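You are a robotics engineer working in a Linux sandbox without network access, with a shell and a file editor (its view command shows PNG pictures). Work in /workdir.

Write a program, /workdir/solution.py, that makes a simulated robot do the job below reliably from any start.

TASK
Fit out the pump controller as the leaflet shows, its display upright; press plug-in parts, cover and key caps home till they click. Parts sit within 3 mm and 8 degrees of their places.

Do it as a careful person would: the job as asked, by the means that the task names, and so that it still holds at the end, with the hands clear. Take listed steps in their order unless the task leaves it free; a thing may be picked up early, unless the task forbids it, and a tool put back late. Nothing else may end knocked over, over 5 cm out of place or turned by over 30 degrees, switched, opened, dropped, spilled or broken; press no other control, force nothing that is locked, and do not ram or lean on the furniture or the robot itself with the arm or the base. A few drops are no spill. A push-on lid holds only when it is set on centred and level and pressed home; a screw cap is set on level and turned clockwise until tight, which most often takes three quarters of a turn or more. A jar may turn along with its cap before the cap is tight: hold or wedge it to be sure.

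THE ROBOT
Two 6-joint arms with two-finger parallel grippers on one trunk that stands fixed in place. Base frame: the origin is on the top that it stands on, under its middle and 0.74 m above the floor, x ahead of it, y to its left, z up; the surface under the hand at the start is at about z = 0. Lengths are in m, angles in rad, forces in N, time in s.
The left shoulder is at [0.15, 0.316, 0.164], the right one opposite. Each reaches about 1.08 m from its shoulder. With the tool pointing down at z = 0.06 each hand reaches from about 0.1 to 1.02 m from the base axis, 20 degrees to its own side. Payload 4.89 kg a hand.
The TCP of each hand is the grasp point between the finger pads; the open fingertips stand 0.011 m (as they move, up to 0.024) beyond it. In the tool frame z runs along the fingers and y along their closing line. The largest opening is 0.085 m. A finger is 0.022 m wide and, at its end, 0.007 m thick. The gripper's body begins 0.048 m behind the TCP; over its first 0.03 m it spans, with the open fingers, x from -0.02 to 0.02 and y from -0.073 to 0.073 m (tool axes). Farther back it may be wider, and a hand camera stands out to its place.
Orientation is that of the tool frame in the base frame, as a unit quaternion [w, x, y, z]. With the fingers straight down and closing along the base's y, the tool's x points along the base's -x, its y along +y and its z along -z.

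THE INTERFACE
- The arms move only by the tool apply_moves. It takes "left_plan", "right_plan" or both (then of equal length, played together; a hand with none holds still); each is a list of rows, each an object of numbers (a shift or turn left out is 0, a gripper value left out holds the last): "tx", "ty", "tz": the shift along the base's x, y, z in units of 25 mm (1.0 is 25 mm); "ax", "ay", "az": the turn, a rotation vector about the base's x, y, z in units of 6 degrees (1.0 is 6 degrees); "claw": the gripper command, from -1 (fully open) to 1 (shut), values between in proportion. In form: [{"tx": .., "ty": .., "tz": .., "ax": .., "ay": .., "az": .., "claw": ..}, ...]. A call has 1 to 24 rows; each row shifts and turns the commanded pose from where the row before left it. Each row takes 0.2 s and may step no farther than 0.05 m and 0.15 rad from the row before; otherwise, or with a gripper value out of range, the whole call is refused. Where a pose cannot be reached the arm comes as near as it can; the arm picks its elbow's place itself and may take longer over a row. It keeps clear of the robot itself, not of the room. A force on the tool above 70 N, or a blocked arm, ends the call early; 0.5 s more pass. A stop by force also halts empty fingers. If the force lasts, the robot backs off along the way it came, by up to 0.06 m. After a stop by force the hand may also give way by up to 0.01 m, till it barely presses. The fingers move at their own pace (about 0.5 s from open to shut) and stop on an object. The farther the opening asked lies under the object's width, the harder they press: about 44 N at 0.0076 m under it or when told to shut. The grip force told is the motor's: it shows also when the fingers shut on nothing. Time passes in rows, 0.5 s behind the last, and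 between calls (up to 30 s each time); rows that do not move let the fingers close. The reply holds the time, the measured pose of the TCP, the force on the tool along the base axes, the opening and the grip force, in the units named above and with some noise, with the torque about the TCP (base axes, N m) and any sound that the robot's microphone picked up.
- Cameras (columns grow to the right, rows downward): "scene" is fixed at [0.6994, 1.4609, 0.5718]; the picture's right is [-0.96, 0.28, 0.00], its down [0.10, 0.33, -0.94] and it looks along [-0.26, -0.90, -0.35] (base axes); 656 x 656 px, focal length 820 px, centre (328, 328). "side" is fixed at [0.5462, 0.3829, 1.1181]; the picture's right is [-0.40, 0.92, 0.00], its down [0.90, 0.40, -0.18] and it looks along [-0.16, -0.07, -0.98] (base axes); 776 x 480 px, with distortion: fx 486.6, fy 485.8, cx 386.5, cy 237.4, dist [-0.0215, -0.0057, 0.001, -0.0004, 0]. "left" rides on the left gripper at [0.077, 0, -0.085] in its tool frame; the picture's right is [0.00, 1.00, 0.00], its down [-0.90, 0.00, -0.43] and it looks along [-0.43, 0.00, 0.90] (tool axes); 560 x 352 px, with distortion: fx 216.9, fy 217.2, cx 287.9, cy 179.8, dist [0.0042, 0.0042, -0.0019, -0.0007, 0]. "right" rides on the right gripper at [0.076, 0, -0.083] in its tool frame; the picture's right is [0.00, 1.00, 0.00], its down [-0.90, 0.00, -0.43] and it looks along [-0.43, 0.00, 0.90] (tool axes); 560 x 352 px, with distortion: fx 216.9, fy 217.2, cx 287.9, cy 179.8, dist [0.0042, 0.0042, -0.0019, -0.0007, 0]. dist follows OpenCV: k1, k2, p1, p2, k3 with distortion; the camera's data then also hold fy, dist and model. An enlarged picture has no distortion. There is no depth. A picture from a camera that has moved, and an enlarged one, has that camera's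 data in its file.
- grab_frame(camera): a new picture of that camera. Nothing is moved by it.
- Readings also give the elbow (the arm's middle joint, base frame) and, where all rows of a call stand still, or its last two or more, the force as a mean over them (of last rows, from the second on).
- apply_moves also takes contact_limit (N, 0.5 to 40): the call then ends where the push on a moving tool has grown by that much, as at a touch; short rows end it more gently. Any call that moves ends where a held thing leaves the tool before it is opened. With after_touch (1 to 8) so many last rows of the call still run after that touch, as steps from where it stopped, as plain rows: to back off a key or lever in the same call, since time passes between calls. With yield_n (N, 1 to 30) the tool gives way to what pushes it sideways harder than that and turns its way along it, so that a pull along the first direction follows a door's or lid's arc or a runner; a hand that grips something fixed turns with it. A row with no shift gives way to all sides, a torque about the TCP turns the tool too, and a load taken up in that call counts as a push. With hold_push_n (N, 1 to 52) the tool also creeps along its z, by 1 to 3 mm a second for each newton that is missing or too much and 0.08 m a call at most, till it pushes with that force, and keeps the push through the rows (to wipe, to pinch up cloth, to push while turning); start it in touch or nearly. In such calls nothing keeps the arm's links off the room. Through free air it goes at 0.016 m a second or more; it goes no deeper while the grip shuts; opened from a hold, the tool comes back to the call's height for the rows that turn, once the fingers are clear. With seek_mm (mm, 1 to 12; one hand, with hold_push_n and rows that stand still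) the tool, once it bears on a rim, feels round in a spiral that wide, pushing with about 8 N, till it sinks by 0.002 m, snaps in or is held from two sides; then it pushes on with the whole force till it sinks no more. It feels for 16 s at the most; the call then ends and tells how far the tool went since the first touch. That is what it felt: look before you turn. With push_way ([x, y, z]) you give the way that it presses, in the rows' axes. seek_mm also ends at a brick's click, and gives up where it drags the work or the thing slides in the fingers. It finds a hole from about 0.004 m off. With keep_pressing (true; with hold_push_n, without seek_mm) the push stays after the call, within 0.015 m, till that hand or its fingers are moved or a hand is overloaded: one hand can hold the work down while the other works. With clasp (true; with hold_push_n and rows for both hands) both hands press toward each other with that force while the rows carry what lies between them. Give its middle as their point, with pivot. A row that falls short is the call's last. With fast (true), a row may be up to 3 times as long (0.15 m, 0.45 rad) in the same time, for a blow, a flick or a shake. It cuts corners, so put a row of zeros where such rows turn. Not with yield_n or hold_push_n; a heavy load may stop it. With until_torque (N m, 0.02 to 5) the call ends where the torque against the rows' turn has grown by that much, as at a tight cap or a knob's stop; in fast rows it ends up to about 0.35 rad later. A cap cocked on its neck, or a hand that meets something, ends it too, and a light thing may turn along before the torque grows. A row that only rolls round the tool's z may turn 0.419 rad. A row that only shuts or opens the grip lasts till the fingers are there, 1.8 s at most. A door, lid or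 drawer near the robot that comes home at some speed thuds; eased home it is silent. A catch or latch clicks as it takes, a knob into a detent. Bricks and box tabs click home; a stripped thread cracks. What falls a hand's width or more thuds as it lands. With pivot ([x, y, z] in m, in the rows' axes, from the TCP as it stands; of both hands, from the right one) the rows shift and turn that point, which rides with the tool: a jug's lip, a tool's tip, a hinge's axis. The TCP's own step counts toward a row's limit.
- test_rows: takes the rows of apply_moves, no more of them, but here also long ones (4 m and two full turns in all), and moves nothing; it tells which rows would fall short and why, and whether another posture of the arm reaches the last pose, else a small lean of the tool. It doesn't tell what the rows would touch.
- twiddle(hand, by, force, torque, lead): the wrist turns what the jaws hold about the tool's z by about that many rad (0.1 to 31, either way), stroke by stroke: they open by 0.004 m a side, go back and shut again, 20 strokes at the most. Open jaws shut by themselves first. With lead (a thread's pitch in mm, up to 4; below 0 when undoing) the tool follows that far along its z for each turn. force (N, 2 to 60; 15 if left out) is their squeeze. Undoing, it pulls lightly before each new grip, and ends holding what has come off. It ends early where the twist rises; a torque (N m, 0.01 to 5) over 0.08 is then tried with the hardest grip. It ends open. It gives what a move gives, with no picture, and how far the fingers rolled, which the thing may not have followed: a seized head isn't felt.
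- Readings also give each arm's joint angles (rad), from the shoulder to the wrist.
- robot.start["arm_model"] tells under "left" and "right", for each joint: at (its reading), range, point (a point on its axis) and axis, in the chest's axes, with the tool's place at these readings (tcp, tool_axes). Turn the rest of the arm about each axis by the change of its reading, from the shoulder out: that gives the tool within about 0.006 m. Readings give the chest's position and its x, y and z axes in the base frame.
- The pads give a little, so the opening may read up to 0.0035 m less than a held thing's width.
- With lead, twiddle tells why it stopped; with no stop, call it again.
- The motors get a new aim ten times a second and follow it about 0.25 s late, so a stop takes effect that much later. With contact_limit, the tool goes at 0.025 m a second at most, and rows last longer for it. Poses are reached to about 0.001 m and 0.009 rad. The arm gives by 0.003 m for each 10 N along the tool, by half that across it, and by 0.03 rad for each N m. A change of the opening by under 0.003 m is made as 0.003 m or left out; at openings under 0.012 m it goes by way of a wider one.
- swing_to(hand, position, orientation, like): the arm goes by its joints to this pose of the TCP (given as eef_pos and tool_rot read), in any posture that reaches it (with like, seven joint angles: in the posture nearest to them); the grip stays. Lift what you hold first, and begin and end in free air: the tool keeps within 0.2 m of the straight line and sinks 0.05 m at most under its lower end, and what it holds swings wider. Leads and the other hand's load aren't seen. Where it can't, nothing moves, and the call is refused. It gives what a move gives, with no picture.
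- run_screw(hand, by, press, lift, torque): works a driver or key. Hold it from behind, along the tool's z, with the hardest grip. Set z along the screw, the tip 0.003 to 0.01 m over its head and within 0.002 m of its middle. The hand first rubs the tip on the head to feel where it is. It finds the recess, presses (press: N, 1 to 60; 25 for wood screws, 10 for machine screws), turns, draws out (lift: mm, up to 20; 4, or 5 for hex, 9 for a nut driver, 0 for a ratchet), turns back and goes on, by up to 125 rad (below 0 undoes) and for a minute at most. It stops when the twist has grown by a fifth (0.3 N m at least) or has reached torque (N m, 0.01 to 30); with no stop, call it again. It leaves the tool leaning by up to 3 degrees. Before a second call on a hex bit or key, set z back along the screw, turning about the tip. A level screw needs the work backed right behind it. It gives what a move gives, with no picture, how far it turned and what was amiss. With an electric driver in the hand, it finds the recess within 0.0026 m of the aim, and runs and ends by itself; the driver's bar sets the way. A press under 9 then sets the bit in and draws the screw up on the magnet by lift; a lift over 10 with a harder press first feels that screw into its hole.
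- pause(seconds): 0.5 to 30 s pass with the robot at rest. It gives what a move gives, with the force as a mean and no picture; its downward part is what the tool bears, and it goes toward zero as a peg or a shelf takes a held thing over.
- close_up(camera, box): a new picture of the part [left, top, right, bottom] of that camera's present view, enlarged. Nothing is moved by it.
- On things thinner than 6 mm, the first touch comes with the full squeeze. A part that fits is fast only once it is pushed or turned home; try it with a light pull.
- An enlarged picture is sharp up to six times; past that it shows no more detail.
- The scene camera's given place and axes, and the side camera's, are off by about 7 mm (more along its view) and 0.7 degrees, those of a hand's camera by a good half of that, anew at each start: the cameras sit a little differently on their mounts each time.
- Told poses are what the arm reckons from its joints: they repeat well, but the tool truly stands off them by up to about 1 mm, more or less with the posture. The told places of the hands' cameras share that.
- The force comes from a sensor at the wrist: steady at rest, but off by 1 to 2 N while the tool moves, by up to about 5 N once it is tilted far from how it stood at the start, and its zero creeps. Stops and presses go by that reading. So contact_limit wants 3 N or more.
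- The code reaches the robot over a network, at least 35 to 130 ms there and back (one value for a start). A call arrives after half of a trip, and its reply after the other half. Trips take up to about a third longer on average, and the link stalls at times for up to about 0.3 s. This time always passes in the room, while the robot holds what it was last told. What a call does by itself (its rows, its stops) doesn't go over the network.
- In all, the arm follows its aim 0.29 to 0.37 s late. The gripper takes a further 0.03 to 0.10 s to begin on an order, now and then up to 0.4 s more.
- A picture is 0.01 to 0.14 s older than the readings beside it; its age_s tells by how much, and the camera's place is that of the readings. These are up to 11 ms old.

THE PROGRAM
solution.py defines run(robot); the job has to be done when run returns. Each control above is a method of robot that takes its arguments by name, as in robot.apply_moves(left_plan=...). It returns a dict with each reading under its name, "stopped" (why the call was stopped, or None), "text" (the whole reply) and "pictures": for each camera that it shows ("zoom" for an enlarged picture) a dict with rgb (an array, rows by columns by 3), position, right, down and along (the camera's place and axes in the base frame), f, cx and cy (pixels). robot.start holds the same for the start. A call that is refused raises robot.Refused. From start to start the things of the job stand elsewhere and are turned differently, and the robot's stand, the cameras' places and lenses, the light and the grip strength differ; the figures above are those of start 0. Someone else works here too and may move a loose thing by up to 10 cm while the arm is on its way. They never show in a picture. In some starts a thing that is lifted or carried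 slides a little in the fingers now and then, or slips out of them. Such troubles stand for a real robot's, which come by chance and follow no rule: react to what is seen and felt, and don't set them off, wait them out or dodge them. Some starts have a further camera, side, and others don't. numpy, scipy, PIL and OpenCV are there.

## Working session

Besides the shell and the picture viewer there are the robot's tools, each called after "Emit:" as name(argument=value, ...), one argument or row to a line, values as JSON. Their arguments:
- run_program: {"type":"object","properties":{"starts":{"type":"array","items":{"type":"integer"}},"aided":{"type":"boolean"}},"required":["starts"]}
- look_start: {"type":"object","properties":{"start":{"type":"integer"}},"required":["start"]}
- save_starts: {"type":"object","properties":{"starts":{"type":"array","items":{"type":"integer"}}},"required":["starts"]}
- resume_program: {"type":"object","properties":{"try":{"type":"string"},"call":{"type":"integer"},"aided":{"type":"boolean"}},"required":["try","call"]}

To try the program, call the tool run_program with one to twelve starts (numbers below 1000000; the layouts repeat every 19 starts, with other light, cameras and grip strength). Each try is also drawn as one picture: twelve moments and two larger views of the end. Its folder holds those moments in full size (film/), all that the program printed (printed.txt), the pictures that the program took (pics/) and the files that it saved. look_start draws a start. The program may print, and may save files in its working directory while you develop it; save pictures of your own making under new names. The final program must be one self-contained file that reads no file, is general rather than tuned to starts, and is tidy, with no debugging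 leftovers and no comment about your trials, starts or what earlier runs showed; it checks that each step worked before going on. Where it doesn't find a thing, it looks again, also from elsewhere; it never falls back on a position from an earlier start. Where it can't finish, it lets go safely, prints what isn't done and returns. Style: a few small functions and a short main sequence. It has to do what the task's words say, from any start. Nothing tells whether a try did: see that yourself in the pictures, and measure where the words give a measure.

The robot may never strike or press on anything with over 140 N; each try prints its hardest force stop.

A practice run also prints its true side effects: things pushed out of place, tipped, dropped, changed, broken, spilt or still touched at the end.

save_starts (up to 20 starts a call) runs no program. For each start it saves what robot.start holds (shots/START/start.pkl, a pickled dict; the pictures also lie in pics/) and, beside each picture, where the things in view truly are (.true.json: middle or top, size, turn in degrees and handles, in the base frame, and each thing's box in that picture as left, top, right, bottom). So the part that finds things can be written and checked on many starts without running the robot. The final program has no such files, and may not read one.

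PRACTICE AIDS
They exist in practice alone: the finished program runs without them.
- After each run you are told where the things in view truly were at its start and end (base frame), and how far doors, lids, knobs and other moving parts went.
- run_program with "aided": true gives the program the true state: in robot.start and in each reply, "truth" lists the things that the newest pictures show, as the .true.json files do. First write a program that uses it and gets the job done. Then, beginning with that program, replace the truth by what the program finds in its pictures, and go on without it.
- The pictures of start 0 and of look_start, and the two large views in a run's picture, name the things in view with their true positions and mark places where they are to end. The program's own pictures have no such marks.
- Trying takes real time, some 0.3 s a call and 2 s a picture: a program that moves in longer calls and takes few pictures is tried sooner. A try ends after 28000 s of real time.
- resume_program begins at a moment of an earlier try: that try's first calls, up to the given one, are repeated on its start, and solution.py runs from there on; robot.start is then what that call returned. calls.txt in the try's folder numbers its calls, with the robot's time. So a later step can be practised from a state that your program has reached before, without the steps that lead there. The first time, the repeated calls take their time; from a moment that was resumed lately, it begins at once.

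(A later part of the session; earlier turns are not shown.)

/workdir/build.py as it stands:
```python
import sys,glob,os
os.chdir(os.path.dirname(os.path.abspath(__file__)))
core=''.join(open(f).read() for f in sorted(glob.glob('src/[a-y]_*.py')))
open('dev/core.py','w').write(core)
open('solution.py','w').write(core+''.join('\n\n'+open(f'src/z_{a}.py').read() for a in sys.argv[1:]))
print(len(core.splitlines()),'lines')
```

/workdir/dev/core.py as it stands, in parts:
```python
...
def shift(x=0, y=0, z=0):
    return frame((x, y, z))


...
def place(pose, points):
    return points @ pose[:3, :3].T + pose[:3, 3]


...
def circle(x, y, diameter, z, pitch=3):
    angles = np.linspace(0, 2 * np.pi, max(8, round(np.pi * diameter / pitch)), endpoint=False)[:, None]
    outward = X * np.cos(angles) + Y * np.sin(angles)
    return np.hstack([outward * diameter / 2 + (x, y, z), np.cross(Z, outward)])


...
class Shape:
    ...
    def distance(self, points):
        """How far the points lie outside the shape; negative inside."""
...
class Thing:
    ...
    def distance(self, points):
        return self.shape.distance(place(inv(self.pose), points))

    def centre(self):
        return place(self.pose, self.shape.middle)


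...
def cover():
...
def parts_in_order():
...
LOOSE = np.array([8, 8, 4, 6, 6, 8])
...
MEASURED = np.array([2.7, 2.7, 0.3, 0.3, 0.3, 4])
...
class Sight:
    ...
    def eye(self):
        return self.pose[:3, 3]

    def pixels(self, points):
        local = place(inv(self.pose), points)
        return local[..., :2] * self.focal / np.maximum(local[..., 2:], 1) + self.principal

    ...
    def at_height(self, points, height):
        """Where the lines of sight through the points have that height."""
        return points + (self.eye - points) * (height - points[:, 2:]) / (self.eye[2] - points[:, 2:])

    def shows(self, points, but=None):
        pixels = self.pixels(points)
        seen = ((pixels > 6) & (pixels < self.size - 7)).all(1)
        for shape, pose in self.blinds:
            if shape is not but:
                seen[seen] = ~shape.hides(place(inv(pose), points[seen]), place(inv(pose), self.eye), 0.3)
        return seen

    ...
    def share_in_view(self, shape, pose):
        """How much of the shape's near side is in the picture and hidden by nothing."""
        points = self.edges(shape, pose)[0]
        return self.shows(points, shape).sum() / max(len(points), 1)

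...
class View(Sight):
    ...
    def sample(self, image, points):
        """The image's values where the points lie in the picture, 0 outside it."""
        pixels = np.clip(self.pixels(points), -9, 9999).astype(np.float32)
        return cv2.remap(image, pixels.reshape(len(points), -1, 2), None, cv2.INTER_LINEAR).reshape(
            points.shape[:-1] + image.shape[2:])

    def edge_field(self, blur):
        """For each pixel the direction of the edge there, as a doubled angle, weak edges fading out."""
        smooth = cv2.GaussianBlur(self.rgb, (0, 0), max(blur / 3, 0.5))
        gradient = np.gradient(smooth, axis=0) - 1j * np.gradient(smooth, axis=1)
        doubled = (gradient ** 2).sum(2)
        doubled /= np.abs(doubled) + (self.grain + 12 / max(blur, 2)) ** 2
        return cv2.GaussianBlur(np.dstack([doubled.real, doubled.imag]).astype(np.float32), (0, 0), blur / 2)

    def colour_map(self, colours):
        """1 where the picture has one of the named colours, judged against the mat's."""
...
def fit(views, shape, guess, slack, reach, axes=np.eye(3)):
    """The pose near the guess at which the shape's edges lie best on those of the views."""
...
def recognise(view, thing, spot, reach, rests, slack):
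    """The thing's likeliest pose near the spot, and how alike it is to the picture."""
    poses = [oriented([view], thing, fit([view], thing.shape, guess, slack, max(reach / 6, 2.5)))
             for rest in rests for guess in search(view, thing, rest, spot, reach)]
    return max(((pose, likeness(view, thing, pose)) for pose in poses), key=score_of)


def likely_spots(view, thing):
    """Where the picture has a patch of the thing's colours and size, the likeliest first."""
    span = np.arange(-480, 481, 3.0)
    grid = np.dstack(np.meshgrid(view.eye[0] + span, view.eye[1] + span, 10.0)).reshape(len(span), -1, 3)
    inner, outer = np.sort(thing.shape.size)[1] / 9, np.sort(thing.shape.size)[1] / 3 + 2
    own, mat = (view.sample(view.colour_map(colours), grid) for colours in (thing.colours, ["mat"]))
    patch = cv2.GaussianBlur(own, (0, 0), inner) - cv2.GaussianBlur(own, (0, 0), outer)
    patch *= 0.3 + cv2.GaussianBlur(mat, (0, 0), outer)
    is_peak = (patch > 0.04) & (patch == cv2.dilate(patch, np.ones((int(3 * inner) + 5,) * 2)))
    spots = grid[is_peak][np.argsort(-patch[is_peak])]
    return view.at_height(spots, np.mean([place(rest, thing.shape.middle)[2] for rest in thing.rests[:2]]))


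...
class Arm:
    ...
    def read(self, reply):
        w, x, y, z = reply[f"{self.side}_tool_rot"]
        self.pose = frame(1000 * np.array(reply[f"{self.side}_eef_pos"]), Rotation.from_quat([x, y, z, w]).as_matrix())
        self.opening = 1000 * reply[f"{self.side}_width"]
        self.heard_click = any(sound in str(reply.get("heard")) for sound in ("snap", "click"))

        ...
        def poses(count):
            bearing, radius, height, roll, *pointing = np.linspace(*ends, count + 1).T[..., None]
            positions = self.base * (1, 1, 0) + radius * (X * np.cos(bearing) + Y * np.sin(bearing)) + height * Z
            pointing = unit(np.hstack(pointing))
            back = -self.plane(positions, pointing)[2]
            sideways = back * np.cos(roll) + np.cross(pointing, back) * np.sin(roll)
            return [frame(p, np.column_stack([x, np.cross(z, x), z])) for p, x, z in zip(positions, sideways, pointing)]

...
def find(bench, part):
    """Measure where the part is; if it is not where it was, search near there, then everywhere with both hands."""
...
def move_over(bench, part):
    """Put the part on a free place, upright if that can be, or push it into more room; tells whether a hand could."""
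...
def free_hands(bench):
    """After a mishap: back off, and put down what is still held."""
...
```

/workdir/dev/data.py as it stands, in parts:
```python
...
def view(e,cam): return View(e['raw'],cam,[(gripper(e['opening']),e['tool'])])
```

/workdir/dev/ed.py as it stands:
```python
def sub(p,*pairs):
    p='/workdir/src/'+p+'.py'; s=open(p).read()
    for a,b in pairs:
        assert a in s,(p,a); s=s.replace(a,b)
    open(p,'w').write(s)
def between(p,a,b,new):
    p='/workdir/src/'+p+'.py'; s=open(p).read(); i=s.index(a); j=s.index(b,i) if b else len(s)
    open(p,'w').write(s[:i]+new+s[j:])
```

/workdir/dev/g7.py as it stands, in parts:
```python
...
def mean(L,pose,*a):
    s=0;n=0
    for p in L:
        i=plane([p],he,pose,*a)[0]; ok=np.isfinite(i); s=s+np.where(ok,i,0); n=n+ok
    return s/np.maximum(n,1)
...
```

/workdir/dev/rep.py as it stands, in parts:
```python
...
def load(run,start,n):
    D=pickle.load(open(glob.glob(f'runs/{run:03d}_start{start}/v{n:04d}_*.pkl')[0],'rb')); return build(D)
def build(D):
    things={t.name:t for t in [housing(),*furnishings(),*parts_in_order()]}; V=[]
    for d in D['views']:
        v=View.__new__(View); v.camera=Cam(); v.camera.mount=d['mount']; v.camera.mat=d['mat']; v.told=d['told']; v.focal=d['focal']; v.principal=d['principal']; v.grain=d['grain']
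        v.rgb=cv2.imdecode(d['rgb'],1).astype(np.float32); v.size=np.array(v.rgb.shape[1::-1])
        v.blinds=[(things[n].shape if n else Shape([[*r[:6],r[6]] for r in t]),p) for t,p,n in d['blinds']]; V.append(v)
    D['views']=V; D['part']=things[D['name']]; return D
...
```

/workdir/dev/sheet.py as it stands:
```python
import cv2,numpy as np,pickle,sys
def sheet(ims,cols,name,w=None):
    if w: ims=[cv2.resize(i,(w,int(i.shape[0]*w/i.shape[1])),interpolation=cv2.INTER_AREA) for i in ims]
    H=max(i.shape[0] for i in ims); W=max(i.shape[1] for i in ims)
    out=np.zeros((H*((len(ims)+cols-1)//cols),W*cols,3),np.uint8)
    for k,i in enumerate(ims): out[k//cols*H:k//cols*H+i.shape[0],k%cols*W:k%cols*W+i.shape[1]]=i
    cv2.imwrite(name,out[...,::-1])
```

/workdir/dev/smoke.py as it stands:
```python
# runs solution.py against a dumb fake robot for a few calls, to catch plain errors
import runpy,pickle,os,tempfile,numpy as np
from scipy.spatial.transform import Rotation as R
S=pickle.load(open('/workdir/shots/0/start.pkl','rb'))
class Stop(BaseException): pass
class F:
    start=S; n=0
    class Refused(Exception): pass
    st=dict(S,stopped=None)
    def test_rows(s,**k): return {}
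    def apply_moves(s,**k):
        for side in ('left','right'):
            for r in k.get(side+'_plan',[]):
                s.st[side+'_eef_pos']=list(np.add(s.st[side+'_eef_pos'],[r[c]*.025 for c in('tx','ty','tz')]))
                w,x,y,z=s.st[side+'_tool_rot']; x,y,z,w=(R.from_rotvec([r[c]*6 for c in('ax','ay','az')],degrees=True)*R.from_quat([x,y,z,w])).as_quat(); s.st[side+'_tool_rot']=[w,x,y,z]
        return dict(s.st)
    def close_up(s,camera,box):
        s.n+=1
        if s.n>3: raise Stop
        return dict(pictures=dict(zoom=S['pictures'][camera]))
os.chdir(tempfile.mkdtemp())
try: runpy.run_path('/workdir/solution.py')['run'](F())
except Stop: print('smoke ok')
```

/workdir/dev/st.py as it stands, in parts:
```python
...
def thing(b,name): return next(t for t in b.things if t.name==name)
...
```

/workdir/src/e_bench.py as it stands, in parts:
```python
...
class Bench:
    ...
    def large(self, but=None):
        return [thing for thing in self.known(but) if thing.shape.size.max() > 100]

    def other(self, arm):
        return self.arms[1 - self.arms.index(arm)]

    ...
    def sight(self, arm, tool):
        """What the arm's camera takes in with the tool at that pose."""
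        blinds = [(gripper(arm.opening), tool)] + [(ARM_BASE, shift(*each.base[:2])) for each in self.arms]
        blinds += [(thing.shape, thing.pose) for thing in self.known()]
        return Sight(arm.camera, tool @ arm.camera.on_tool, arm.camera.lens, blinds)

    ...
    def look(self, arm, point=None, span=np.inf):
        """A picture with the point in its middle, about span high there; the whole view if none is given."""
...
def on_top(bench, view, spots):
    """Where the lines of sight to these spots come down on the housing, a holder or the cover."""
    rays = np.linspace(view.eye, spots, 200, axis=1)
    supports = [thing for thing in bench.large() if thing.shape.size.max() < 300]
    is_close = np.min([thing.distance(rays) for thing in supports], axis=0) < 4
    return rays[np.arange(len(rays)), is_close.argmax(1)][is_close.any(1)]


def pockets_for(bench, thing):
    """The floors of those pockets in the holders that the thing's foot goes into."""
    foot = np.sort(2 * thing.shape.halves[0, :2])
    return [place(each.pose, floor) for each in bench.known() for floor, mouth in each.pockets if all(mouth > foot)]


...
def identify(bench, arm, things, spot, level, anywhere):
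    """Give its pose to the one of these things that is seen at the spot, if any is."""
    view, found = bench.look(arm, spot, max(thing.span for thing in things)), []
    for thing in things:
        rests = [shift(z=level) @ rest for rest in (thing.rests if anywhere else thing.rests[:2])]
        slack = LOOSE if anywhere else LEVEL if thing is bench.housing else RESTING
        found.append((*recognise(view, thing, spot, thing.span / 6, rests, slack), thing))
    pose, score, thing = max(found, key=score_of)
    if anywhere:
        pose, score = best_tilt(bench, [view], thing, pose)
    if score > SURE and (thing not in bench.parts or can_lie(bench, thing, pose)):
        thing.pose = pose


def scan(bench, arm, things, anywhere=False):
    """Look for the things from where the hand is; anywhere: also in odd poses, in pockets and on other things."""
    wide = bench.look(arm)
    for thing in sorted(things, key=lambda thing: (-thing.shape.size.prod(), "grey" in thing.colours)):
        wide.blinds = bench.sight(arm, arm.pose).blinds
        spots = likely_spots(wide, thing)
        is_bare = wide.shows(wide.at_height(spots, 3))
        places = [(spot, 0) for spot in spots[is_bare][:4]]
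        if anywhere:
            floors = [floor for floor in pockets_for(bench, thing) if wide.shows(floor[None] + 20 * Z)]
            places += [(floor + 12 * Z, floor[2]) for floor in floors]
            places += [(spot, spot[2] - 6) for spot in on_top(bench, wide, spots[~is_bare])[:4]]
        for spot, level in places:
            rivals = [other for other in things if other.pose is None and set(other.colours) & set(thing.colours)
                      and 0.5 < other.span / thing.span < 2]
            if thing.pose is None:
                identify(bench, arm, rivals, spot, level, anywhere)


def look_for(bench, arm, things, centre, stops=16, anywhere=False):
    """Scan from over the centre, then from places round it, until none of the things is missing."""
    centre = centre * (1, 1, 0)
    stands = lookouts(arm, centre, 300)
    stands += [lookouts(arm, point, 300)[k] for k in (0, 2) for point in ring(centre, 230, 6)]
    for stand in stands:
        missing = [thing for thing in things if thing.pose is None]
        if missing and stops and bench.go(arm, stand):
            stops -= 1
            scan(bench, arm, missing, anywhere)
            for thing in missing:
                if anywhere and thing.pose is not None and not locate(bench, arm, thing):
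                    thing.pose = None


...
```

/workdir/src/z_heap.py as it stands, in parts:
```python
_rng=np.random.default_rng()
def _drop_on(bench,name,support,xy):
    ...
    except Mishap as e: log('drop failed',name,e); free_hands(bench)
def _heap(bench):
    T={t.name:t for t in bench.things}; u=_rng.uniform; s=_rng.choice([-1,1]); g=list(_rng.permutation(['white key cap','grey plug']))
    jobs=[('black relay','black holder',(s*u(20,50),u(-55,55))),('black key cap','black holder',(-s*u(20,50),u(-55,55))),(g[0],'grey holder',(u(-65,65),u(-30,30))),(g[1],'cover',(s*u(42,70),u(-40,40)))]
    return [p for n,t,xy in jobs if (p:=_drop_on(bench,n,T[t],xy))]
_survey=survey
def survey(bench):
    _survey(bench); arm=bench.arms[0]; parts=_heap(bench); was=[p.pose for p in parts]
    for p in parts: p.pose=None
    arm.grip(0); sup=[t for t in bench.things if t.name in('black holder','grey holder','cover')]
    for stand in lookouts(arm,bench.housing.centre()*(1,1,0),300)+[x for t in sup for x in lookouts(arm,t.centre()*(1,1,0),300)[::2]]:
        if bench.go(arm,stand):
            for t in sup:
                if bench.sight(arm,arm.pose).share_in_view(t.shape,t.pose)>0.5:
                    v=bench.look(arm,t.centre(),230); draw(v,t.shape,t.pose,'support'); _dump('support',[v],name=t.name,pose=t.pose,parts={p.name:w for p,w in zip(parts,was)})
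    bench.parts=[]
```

Emit:
run_program(
  starts=[309,303,306,301],
)

```text
start 309: the program ran to its end; ended at 373 s after 293 calls; force stops 0; side effects: none; picture: runs/037_start309/film.png
truly, at the start (base frame, m): white capacitor middle [0.307, 0.365, 0.028], turned 9.0 degrees; green terminal plug middle [0.561, 0.249, 0.007], turned 119.0 degrees; orange terminal plug middle [0.37, 0.414, 0.007], turned -150.0 degrees; grey terminal plug middle [0.479, 0.477, 0.007], turned 170.0 degrees; black relay middle [0.696, 0.42, 0.007], turned -56.0 degrees; purple flow module middle [0.689, 0.354, 0.006], turned -8.0 degrees; blue relay middle [0.514, 0.143, 0.007], turned 169.0 degrees; red fuse middle [0.574, 0.191, 0.006], turned -3.0 degrees; yellow fuse middle [0.683, 0.287, 0.006], turned -17.0 degrees; display module middle [0.456, -0.083, 0.017], turned 75.0 degrees; controller cover middle [0.297, -0.034, 0.027], turned -135.0 degrees; red key cap middle [0.123, 0.192, 0.006], turned 55.0 degrees; yellow key cap middle [0.455, 0.091, 0.006], turned -177.0 degrees; white key cap middle [0.405, 0.024, 0.006], turned 61.0 degrees; black key cap middle [0.155, 0.164, 0.006], turned 27.0 degrees; controller leaflet middle [0.697, 0.104, 0.133], turned -137.0 degrees
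truly, at the end (base frame, m): white capacitor middle [0.307, 0.365, 0.028], turned 9.0 degrees; green terminal plug middle [0.561, 0.249, 0.007], turned 119.0 degrees; orange terminal plug middle [0.37, 0.414, 0.007], turned -150.0 degrees; grey terminal plug middle [0.24, -0.07, 0.038], turned 143.0 degrees; black relay middle [0.533, 0.369, 0.021], turned -21.0 degrees; purple flow module middle [0.689, 0.354, 0.006], turned -8.0 degrees; blue relay middle [0.514, 0.143, 0.007], turned 169.0 degrees; red fuse middle [0.574, 0.191, 0.006], turned -3.0 degrees; yellow fuse middle [0.683, 0.287, 0.006], turned -17.0 degrees; display module middle [0.456, -0.083, 0.017], turned 75.0 degrees; controller cover middle [0.297, -0.034, 0.027], turned -135.0 degrees; red key cap middle [0.123, 0.192, 0.006], turned 55.0 degrees; yellow key cap middle [0.455, 0.091, 0.006], turned -177.0 degrees; white key cap middle [0.196, 0.093, 0.02], turned -58.0 degrees; black key cap middle [0.592, 0.417, 0.02], turned -5.0 degrees; grey parts holder middle [0.212, 0.092, 0.007], turned -135.0 degrees
end 373.1 293 49

start 303: the program ran to its end; ended at 314 s after 232 calls; force stops 0; side effects: none; picture: runs/037_start303/film.png
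truly, at the start (base frame, m): white capacitor middle [0.383, 0.062, 0.028], turned 148.0 degrees; green terminal plug middle [0.556, 0.234, 0.007], turned -54.0 degrees; orange terminal plug middle [0.246, 0.305, 0.007], turned 61.0 degrees; grey terminal plug middle [0.544, 0.154, 0.007], turned -39.0 degrees; black relay middle [0.671, 0.5, 0.007], turned -173.0 degrees; purple flow module middle [0.738, 0.33, 0.006], turned -108.0 degrees; blue relay middle [0.618, 0.279, 0.007], turned -118.0 degrees; red fuse middle [0.417, 0.44, 0.006], turned -43.0 degrees; yellow fuse middle [0.705, 0.422, 0.006], turned 162.0 degrees; display module middle [0.43, 0.09, 0.017], turned 148.0 degrees; controller cover middle [0.339, -0.134, 0.027], turned -77.0 degrees; red key cap middle [0.085, 0.056, 0.006], turned 128.0 degrees; yellow key cap middle [0.173, 0.219, 0.006], turned 126.0 degrees; white key cap middle [0.131, 0.131, 0.006], turned 41.0 degrees; black key cap middle [0.283, 0.25, 0.006], turned 55.0 degrees; controller leaflet middle [0.679, 0.075, 0.133], turned -132.0 degrees
truly, at the end (base frame, m): white capacitor middle [0.383, 0.062, 0.028], turned 148.0 degrees; green terminal plug middle [0.556, 0.234, 0.007], turned -54.0 degrees; orange terminal plug middle [0.246, 0.305, 0.007], turned 61.0 degrees; grey terminal plug middle [0.594, 0.212, 0.007], turned -41.0 degrees; black relay middle [0.529, 0.368, 0.021], turned 149.0 degrees; purple flow module middle [0.738, 0.33, 0.006], turned -108.0 degrees; blue relay middle [0.618, 0.279, 0.007], turned -118.0 degrees; red fuse middle [0.417, 0.44, 0.006], turned -43.0 degrees; yellow fuse middle [0.705, 0.422, 0.006], turned 162.0 degrees; display module middle [0.43, 0.09, 0.017], turned 148.0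 degrees; controller cover middle [0.339, -0.134, 0.027], turned -77.0 degrees; red key cap middle [0.085, 0.056, 0.006], turned 128.0 degrees; yellow key cap middle [0.173, 0.219, 0.006], turned 126.0 degrees; white key cap middle [0.205, 0.068, 0.02], turned -104.0 degrees; black key cap middle [0.571, 0.434, 0.02], turned -36.0 degrees; grey parts holder middle [0.212, 0.092, 0.007], turned -135.0 degrees
end 313.5 232 34

start 306: the program ran to its end; ended at 396 s after 286 calls; force stops 0; side effects: none; picture: runs/037_start306/film.png
truly, at the start (base frame, m): white capacitor middle [0.172, -0.304, 0.028], turned -40.0 degrees; green terminal plug middle [0.2, 0.013, 0.007], turned -108.0 degrees; orange terminal plug middle [0.211, -0.159, 0.007], turned -130.0 degrees; grey terminal plug middle [0.54, -0.09, 0.007], turned -55.0 degrees; black relay middle [0.485, -0.194, 0.007], turned -103.0 degrees; purple flow module middle [0.489, -0.373, 0.006], turned 177.0 degrees; blue relay middle [0.375, 0.077, 0.007], turned -1.0 degrees; red fuse middle [0.543, -0.163, 0.006], turned -85.0 degrees; yellow fuse middle [0.211, -0.215, 0.006], turned -57.0 degrees; display module middle [0.504, -0.272, 0.017], turned 134.0 degrees; controller cover middle [0.618, -0.462, 0.027], turned -15.0 degrees; red key cap middle [0.458, -0.41, 0.006], turned -105.0 degrees; yellow key cap middle [0.213, -0.36, 0.006], turned 114.0 degrees; white key cap middle [0.267, -0.318, 0.006], turned -125.0 degrees; black key cap middle [0.249, -0.413, 0.006], turned -167.0 degrees; controller leaflet middle [0.678, -0.133, 0.133], turned -87.0 degrees
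truly, at the end (base frame, m): white capacitor middle [0.172, -0.304, 0.028], turned -40.0 degrees; green terminal plug middle [0.2, 0.013, 0.007], turned -108.0 degrees; orange terminal plug middle [0.211, -0.159, 0.007], turned -130.0 degrees; grey terminal plug middle [0.657, -0.507, 0.038], turned 30.0 degrees; black relay middle [0.359, -0.109, 0.021], turned 38.0 degrees; purple flow module middle [0.489, -0.373, 0.006], turned 177.0 degrees; blue relay middle [0.375, 0.077, 0.007], turned -1.0 degrees; red fuse middle [0.543, -0.163, 0.006], turned -85.0 degrees; yellow fuse middle [0.211, -0.215, 0.006], turned -57.0 degrees; display module middle [0.504, -0.272, 0.017], turned 134.0 degrees; controller cover middle [0.618, -0.462, 0.027], turned -15.0 degrees; red key cap middle [0.458, -0.41, 0.006], turned -105.0 degrees; yellow key cap middle [0.213, -0.36, 0.006], turned 114.0 degrees; white key cap middle [0.304, -0.518, 0.02], turned 160.0 degrees; black key cap middle [0.358, -0.028, 0.02], turned 42.0 degrees; controller leaflet middle [0.678, -0.133, 0.133], turned -87.0 degrees
end 396.3 286 54

start 301: the program ran to its end; ended at 358 s after 258 calls; force stops 0; side effects: none; picture: runs/037_start301/film.png
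truly, at the start (base frame, m): white capacitor middle [0.359, 0.053, 0.028], turned 93.0 degrees; green terminal plug middle [0.583, 0.212, 0.007], turned 146.0 degrees; orange terminal plug middle [0.689, 0.322, 0.007], turned -76.0 degrees; grey terminal plug middle [0.468, 0.097, 0.007], turned 105.0 degrees; black relay middle [0.431, 0.434, 0.007], turned -48.0 degrees; purple flow module middle [0.614, 0.26, 0.006], turned -88.0 degrees; blue relay middle [0.46, 0.155, 0.007], turned 108.0 degrees; red fuse middle [0.354, 0.427, 0.006], turned -137.0 degrees; yellow fuse middle [0.312, 0.305, 0.006], turned 10.0 degrees; display module middle [0.182, 0.163, 0.018], turned -41.0 degrees; controller cover middle [0.265, -0.068, 0.027], turned -155.0 degrees; red key cap middle [0.243, 0.268, 0.006], turned -16.0 degrees; yellow key cap middle [0.514, 0.174, 0.006], turned -115.0 degrees; white key cap middle [0.088, 0.139, 0.006], turned -127.0 degrees; black key cap middle [0.223, 0.222, 0.006], turned -57.0 degrees; controller leaflet middle [0.642, 0.06, 0.133], turned -136.0 degrees
truly, at the end (base frame, m): white capacitor middle [0.359, 0.053, 0.028], turned 93.0 degrees; green terminal plug middle [0.583, 0.212, 0.007], turned 146.0 degrees; orange terminal plug middle [0.689, 0.322, 0.007], turned -76.0 degrees; grey terminal plug middle [0.323, -0.037, 0.038], turned -42.0 degrees; black relay middle [0.569, 0.438, 0.021], turned -93.0 degrees; purple flow module middle [0.614, 0.26, 0.006], turned -88.0 degrees; blue relay middle [0.46, 0.155, 0.007], turned 108.0 degrees; red fuse middle [0.354, 0.427, 0.006], turned -137.0 degrees; yellow fuse middle [0.312, 0.305, 0.006], turned 10.0 degrees; display module middle [0.182, 0.163, 0.018], turned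 -41.0 degrees; controller cover middle [0.265, -0.068, 0.027], turned -155.0 degrees; red key cap middle [0.243, 0.268, 0.006], turned -16.0 degrees; yellow key cap middle [0.514, 0.174, 0.006], turned -115.0 degrees; white key cap middle [0.196, 0.102, 0.02], turned -70.0 degrees; black key cap middle [0.553, 0.384, 0.02], turned -87.0 degrees; grey parts holder middle [0.212, 0.092, 0.007], turned -135.0 degrees
end 358.2 258 50
```

```bash
cd /workdir && python3 - <<'E'
import sys; sys.path.insert(0,'dev')
from ed import *
between('c_vision','def likely_spots(view, thing):',None,'''def peaks_of(grid, merit, least, apart):
    """The points of the grid at which the merit is over the least and the highest so many cells wide; best first."""
    is_peak = (merit > least) & (merit == cv2.dilate(merit, np.ones((apart, apart))))
    return grid[is_peak][np.argsort(-merit[is_peak])]


def likely_spots(view, thing):
    """Where the picture has a patch of the thing's colours and size, the likeliest first."""
    span = np.arange(-480, 481, 3.0)
    grid = np.dstack(np.meshgrid(view.eye[0] + span, view.eye[1] + span, 10.0))
    inner, outer = np.sort(thing.shape.size)[1] / 9, np.sort(thing.shape.size)[1] / 3 + 2
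    own, mat = (view.sample(view.colour_map(colours), grid) for colours in (thing.colours, ["mat"]))
    patch = cv2.GaussianBlur(own, (0, 0), inner) - cv2.GaussianBlur(own, (0, 0), outer)
    spots = peaks_of(grid, patch * (0.3 + cv2.GaussianBlur(mat, (0, 0), outer)), 0.04, int(3 * inner) + 5)
    return view.at_height(spots, np.mean([place(rest, thing.shape.middle)[2] for rest in thing.rests[:2]]))


def stray_spots(view, support):
    """Where the picture has edges on the bare part of the support's flat top, the strongest first."""
    x, y, z = support.shape.halves[0]
    grid = place(support.pose, np.dstack(np.meshgrid(np.arange(-x, x, 2), np.arange(-y, y, 2), 2 * z)))
    points, own = grid.reshape(-1, 3), place(support.pose, support.shape.edges[:, :3])
    is_clear = ((cdist(points, own).min(1) > 3.5) & view.shows(points + Z)).reshape(grid.shape[:2])
    regions = cv2.connectedComponents(cv2.erode(is_clear.astype(np.uint8), np.ones((2, 2))), connectivity=4)[1]
    is_bare = regions == np.bincount(regions[regions > 0], minlength=1).argmax()
    edges = norm(view.sample(view.edge_field(2), grid), axis=2) * is_bare
    return peaks_of(grid, cv2.GaussianBlur(edges, (0, 0), 4), 0.02, 13)
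''')
E
python3 build.py dev heap; cat > dev/stray.py <<'E'
from rep import *
import core,sys
TR={'309':{'grey plug':(240,-70,38),'black relay':(533,369,21),'white key cap':(196,93,20),'black key cap':(592,417,20)},
'303':{'black relay':(529,368,21),'white key cap':(205,68,20),'black key cap':(571,434,20)},
'306':{'grey plug':(657,-507,38),'black relay':(359,-109,21),'white key cap':(304,-518,20),'black key cap':(358,-28,20)},
'301':{'grey plug':(323,-37,38),'black relay':(569,438,21),'white key cap':(196,102,20),'black key cap':(553,384,20)}}
ims=[]
for s,T in TR.items():
    for f in sorted(glob.glob(f'runs/037_start{s}/v*_support.pkl')):
        D=build(pickle.load(open(f,'rb'))); v=D['views'][0]; sup=D['part']; sup.pose=D['pose']
        sp=stray_spots(v,sup); sp=v.at_height(sp,sp[:1,2].sum()+8) if len(sp) else sp
        im=np.clip(v.rgb*1.2,0,255).astype(np.uint8).copy(); out=[]
        for k,p in enumerate(sp[:6]): u=v.pixels(p).astype(int); cv2.circle(im,tuple(map(int,u)),4,(255,0,255),1); cv2.putText(im,str(k),tuple(map(int,u+4)),0,0.6,(255,255,0),2)
        for n,t in T.items():
            if sup.distance(np.array([t],float))[0]<12:
                d=norm((sp-t)[:,:2],axis=1) if len(sp) else np.array([99]); out.append((n,int(d.argmin()),round(float(d.min())),'' if v.shows(np.array([t],float)+[0,0,7])[0] else 'hidden'))
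        print(s,f[-16:-12],sup.name,len(sp),out); ims.append(im)
a=int(sys.argv[1]) if len(sys.argv)>1 else 0
sheet(ims[a::4][:16],4,'v/a.jpg',375)
E
python3 dev/stray.py
```

```text
1603 lines
309 0069 black holder 2 [('black relay', 0, 8, ''), ('black key cap', 1, 16, '')]
309 0070 grey holder 1 [('white key cap', 0, 10, '')]
309 0071 cover 2 [('grey plug', 1, 25, 'hidden')]
309 0072 black holder 2 [('black relay', 0, 10, ''), ('black key cap', 1, 12, '')]
309 0073 grey holder 1 [('white key cap', 0, 8, '')]
309 0074 cover 5 [('grey plug', 0, 9, '')]
309 0075 black holder 2 [('black relay', 0, 10, ''), ('black key cap', 1, 10, '')]
309 0076 grey holder 3 [('white key cap', 0, 15, '')]
309 0077 black holder 2 [('black relay', 0, 12, ''), ('black key cap', 1, 8, '')]
309 0078 black holder 5 [('black relay', 0, 2, ''), ('black key cap', 1, 22, 'hidden')]
309 0079 grey holder 1 [('white key cap', 0, 4, '')]
309 0080 cover 4 [('grey plug', 0, 12, 'hidden')]
309 0081 grey holder 1 [('white key cap', 0, 6, '')]
309 0082 cover 3 [('grey plug', 0, 10, '')]
309 0083 grey holder 1 [('white key cap', 0, 5, '')]
309 0084 cover 5 [('grey plug', 0, 7, '')]
309 0085 grey holder 1 [('white key cap', 0, 6, '')]
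309 0086 cover 3 [('grey plug', 0, 11, '')]
303 0044 black holder 2 [('black relay', 1, 9, ''), ('black key cap', 0, 1, '')]
303 0045 grey holder 1 [('white key cap', 0, 9, '')]
303 0046 cover 1 []
303 0047 cover 2 []
303 0048 black holder 2 [('black relay', 1, 11, ''), ('black key cap', 0, 1, '')]
303 0049 grey holder 1 [('white key cap', 0, 8, '')]
303 0050 black holder 2 [('black relay', 1, 12, ''), ('black key cap', 0, 1, '')]
303 0051 black holder 2 [('black relay', 1, 14, ''), ('black key cap', 0, 0, '')]
303 0052 grey holder 1 [('white key cap', 0, 6, '')]
303 0053 grey holder 1 [('white key cap', 0, 4, '')]
303 0054 cover 1 []
306 0063 black holder 2 [('black relay', 0, 12, ''), ('black key cap', 1, 21, 'hidden')]
306 0064 grey holder 1 [('white key cap', 0, 8, '')]
306 0065 black holder 5 [('black relay', 0, 8, ''), ('black key cap', 1, 6, '')]
306 0066 cover 3 [('grey plug', 0, 18, '')]
306 0067 grey holder 1 [('white key cap', 0, 7, '')]
306 0068 cover 4 [('grey plug', 0, 21, '')]
306 0069 black holder 2 [('black relay', 0, 3, ''), ('black key cap', 1, 5, '')]
306 0070 grey holder 1 [('white key cap', 0, 7, '')]
306 0071 black holder 2 [('black relay', 0, 12, ''), ('black key cap', 1, 9, '')]
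306 0072 grey holder 2 [('white key cap', 0, 7, '')]
306 0073 cover 1 [('grey plug', 0, 95, '')]
306 0074 black holder 3 [('black relay', 0, 11, ''), ('black key cap', 1, 9, '')]
306 0075 cover 3 [('grey plug', 1, 28, '')]
306 0076 grey holder 2 [('white key cap', 0, 9, '')]
306 0077 cover 3 [('grey plug', 0, 17, '')]
306 0078 grey holder 2 [('white key cap', 0, 10, '')]
306 0079 grey holder 1 [('white key cap', 0, 9, '')]
306 0080 cover 3 [('grey plug', 0, 19, '')]
306 0081 black holder 2 [('black relay', 0, 0, ''), ('black key cap', 1, 23, 'hidden')]
306 0082 cover 5 [('grey plug', 1, 19, '')]
301 0048 black holder 2 [('black relay', 0, 11, ''), ('black key cap', 1, 12, '')]
301 0049 grey holder 2 [('white key cap', 0, 6, '')]
301 0050 cover 3 [('grey plug', 1, 30, '')]
301 0051 black holder 2 [('black relay', 0, 10, ''), ('black key cap', 1, 9, '')]
301 0052 grey holder 2 [('white key cap', 0, 8, '')]
301 0053 black holder 2 [('black relay', 0, 13, ''), ('black key cap', 1, 6, '')]
301 0054 black holder 2 [('black relay', 0, 10, ''), ('black key cap', 1, 6, '')]
301 0055 grey holder 2 [('white key cap', 0, 12, '')]
301 0056 black holder 2 [('black relay', 0, 8, ''), ('black key cap', 1, 20, '')]
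301 0057 grey holder 2 [('white key cap', 0, 2, '')]
301 0058 cover 3 [('grey plug', 1, 26, '')]
301 0059 black holder 5 [('black relay', 0, 72, 'hidden'), ('black key cap', 0, 17, 'hidden')]
301 0060 grey holder 3 [('white key cap', 0, 2, '')]
301 0061 cover 2 [('grey plug', 1, 23, '')]
301 0062 grey holder 3 [('white key cap', 0, 7, '')]
301 0063 cover 7 [('grey plug', 4, 22, '')]
301 0064 grey holder 5 [('white key cap', 0, 5, '')]
301 0065 cover 6 [('grey plug', 0, 27, '')]
```

View /workdir/v/a.jpg

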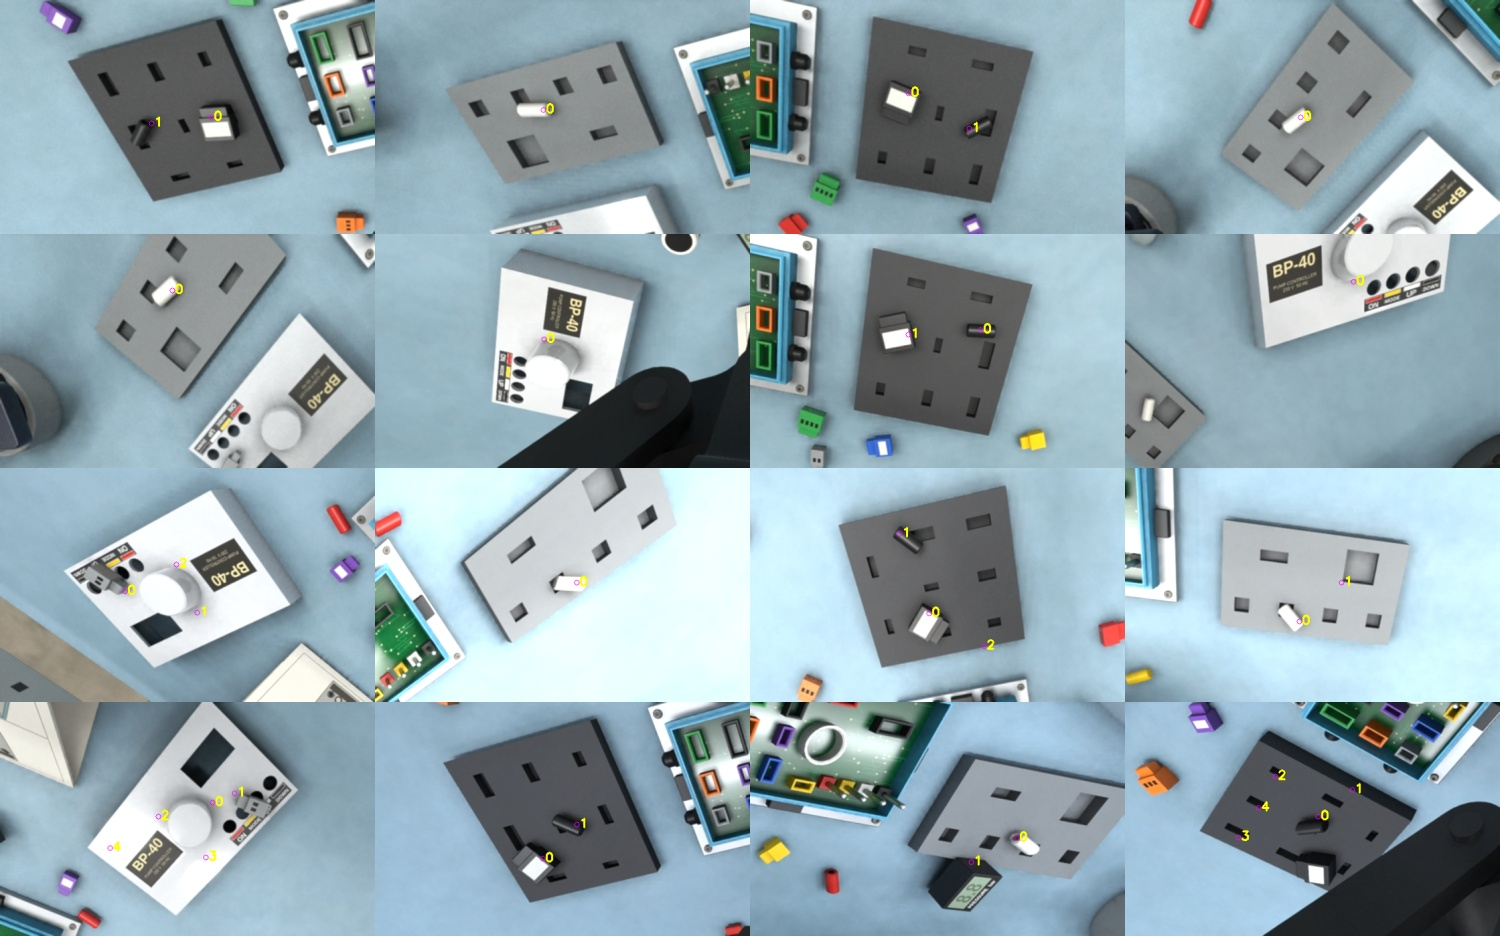

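```bash
cd /workdir && cat > dev/stray2.py <<'E'
from rep import *
import core,sys,collections
from multiprocessing import Pool
exec(open('dev/stray.py').read().split('ims=[]')[0].split('import core,sys')[1])
def job(a):
    s,f=a; T=TR[s]; D=build(pickle.load(open(f,'rb'))); v=D['views'][0]; sup=D['part']; sup.pose=fit([v],sup.shape,D['pose'],MEASURED,3)
    sp=stray_spots(v,sup)[:3]; P={p.name:p for p in parts_in_order()}; out=[]
    for n,t in T.items():
        if sup.distance(np.array([t],float))[0]<12 and v.shows(np.array([t],float)+[0,0,7])[0]:
            part=P[n]; r=[]
            for div in (6,4,3.2):
                best=(0,99); fp=0
                for p in sp:
                    level=p[2]; q=v.at_height(p[None],level+7)[0]
                    pose,sc=recognise(v,part,q,part.span/div,[shift(z=level)@x for x in part.rests],LOOSE); d=norm(place(pose,part.shape.middle)-t)
                    if d<8: best=max(best,(round(float(sc),2),round(float(d))))
                    else: fp=max(fp,round(float(sc),2))
                r.append((best[0],fp))
            out.append((s,f[-16:-12],n,r))
    return out
J=[(s,f) for s in TR for f in sorted(glob.glob(f'runs/037_start{s}/v*_support.pkl'))]
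with Pool(2) as p: R=[x for o in p.map(job,J) for x in o]
for n in sorted({r[2] for r in R}):
    A=np.array([r[3] for r in R if r[2]==n]); print(n,len(A),'found',(A[:,:,0]>0.75).sum(0),'near',(A[:,:,0]>0).sum(0),'false',(A[:,:,1]>0.75).sum(0))
for r in R:
    if max(x[0] for x in r[3])<0.75: print(r)
E
time python3 dev/stray2.py
```

```text
black key cap 17 found [13 10  6] near [16 14 11] false [2 1 1]
black relay 20 found [15 15 14] near [18 18 17] false [0 1 2]
grey plug 16 found [ 3 10  9] near [ 5 10 10] false [6 6 5]
white key cap 25 found [19 19 19] near [25 25 25] false [0 0 0]
('309', '0069', 'black key cap', [(0.71, 0.87), (0.73, 0.87), (0.71, 0.5)])
('309', '0075', 'black relay', [(0.72, 0.59), (0.72, 0.51), (0.72, 0.51)])
('309', '0075', 'black key cap', [(0, 0.62), (0, 0.68), (0, 0.71)])
('309', '0077', 'black key cap', [(0.67, 0.49), (0, 0.59), (0, 0.59)])
('309', '0083', 'white key cap', [(0.74, 0), (0.74, 0), (0.74, 0)])
('303', '0048', 'black relay', [(0.59, 0.62), (0.59, 0.61), (0.59, 0.57)])
('303', '0051', 'black relay', [(0, 0.75), (0, 0.72), (0, 0.73)])
('306', '0064', 'white key cap', [(0.7, 0), (0.69, 0), (0.69, 0)])
('306', '0067', 'white key cap', [(0.66, 0), (0.68, 0), (0.68, 0)])
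('306', '0070', 'white key cap', [(0.74, 0), (0.74, 0), (0.74, 0)])
('306', '0072', 'white key cap', [(0.68, 0), (0.68, 0), (0.68, 0)])
('306', '0073', 'grey plug', [(0, 0.59), (0, 0.53), (0, 0.6)])
('306', '0075', 'grey plug', [(0, 0.78), (0, 0.79), (0, 0.82)])
('306', '0079', 'white key cap', [(0.67, 0), (0.68, 0), (0.69, 0)])
('301', '0053', 'black relay', [(0, 0.6), (0, 0.66), (0, 0.66)])
('301', '0054', 'black relay', [(0.64, 0.59), (0.65, 0.66), (0.65, 0.75)])
('301', '0063', 'grey plug', [(0, 0.83), (0, 0.86), (0, 0.85)])
real	3m47.522s
user	7m8.791s
sys	0m19.898s
```

```bash
cd /workdir && python3 - <<'E'
import sys; sys.path.insert(0,'dev')
from ed import *
between('c_vision','def stray_spots(view, support):',None,'''def stray_spots(view, shape, pose):
    """Where the picture has edges on the bare part of the shape's flat top, the strongest first."""
    x, y, z = shape.halves[0]
    grid = place(pose, np.dstack(np.meshgrid(np.arange(-x, x, 2), np.arange(-y, y, 2), 2 * z)))
    points, own = grid.reshape(-1, 3), place(pose, shape.edges[:, :3])
    is_clear = ((cdist(points, own).min(1) > 3.5) & view.shows(points + Z)).reshape(grid.shape[:2])
    regions = cv2.connectedComponents(cv2.erode(is_clear.astype(np.uint8), np.ones((2, 2))), connectivity=4)[1]
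    is_bare = regions == np.bincount(regions[regions > 0], minlength=2)[1:].argmax() + 1
    edges = norm(view.sample(view.edge_field(2), grid), axis=2) * is_bare
    return peaks_of(grid, cv2.GaussianBlur(edges, (0, 0), 4), 0.02, 13)
''')
sub('e_bench',('''    def other(self, arm):''','''    def supports(self):
        """What a part may have fallen on: the housing, the holders and the cover."""
        return [thing for thing in self.large() if thing.shape.size.max() < 300]

    def other(self, arm):'''),
('''    """Where the lines of sight to these spots come down on the housing, a holder or the cover."""
    rays = np.linspace(view.eye, spots, 200, axis=1)
    supports = [thing for thing in bench.large() if thing.shape.size.max() < 300]
    is_close = np.min([thing.distance(rays) for thing in supports], axis=0) < 4
    return rays[np.arange(len(rays)), is_close.argmax(1)][is_close.any(1)]
''','''    """Where the lines of sight to these spots come down on a support."""
    rays = np.linspace(view.eye, spots, 200, axis=1)
    is_close = np.min([thing.distance(rays) for thing in bench.supports()], axis=0) < 4
    return rays[np.arange(len(rays)), is_close.argmax(1)][is_close.any(1)]


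def strays(bench, arm, wide):
    """Spots and levels at which something of any colour seems to lie on a holder or the cover."""
    for support in bench.supports():
        if support is not bench.housing and wide.share_in_view(support.shape, support.pose) > 0.5:
            view = bench.look(arm, support.centre(), 230)
            pose = fit([view], support.shape, support.pose, MEASURED, 3)
            for spot in stray_spots(view, support.shape, pose)[:3]:
                yield view.at_height(spot[None], spot[2] + 7)[0], spot[2]
'''),
('thing.span / 6, rests, slack), thing))','thing.span / (5 if anywhere else 6), rests, slack), thing))'))
between('e_bench','def scan(bench, arm, things, anywhere=False):','def look_for(','''def likely_places(bench, arm, wide, thing, anywhere):
    """Spots and levels at which the thing may lie; anywhere: also in pockets and on other things."""
    wide.blinds = bench.sight(arm, arm.pose).blinds
    spots = likely_spots(wide, thing)
    is_bare = wide.shows(wide.at_height(spots, 3))
    yield from ((spot, 0) for spot in spots[is_bare][:4])
    if anywhere:
        floors = [floor for floor in pockets_for(bench, thing) if wide.shows(floor[None] + 20 * Z)]
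        yield from strays(bench, arm, wide)
        yield from ((floor + 12 * Z, floor[2]) for floor in floors)
        yield from ((spot, spot[2] - 6) for spot in on_top(bench, wide, spots[~is_bare])[:4])


def scan(bench, arm, things, anywhere=False):
    """Look for the things from where the hand is; anywhere: also in odd places and poses."""
    wide = bench.look(arm)
    for thing in sorted(things, key=lambda thing: (-thing.shape.size.prod(), "grey" in thing.colours)):
        places = likely_places(bench, arm, wide, thing, anywhere)
        while thing.pose is None and (where := next(places, None)):
            rivals = [other for other in things if other.pose is None and set(other.colours) & set(thing.colours)
                      and 0.5 < other.span / thing.span < 2]
            identify(bench, arm, rivals, *where, anywhere)


''')
E
grep -n "thing.span / (5" -B4 -A2 src/e_bench.py; awk 'length>120' src/[a-f]_*.py
```

```text
150-    view, found = bench.look(arm, spot, max(thing.span for thing in things)), []
151-    for thing in things:
152-        rests = [shift(z=level) @ rest for rest in (thing.rests if anywhere else thing.rests[:2])]
153-        slack = LOOSE if anywhere else LEVEL if thing is bench.housing else RESTING
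154:        found.append((*recognise(view, thing, spot, thing.span / (5 if anywhere else 6), rests, slack), thing))
155-    pose, score, thing = max(found, key=score_of)
156-    if anywhere:
```

```bash
cd /workdir && python3 - <<'E'
s=open('src/z_heap.py').read(); s=s[:s.index('def _heap')]
s+='''_survey=survey
def survey(bench):
    _survey(bench); T={t.name:t for t in bench.things}; u=_rng.uniform
    jobs=[('black relay','black holder'),('black key cap','black holder'),('white key cap','cover'),('grey plug',_rng.choice(['cover','grey holder'])),
          ('white key cap',_rng.choice(['cover','grey holder'])),[('display','black holder'),('capacitor','grey holder'),('black key cap','cover')][_rng.integers(3)]]
    for n,t in jobs:
        t=T[t]; xy=t.shape.halves[0,:2]*u(-.75,.75,2)
        if t.name=='cover': xy[0]=np.sign(xy[0])*max(abs(xy[0]),40)
        part=_drop_on(bench,n,t,xy)
        if not part: continue
        part.pose=shift(u(-40,40),u(-40,40),60)@part.pose; t0=_T[0]; ok=False
        for k in range(3):
            try:
                free_hands(bench); find(bench,part); at=part.centre().round(); t1=_T[0]; ok=move_over(bench,part)
                if ok: break
            except Mishap as e: print(' ',n,e); at=None; t1=_T[0]
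        print(n,'on',t.name,at,'found after',round(t1-t0),'moved',ok)
        if not ok: break
    bench.parts=[]
'''
open('src/z_heap.py','w').write(s)
E
python3 build.py dev heap && python3 dev/smoke.py
```

```text
1621 lines
end 0.0 14 2
smoke ok
```

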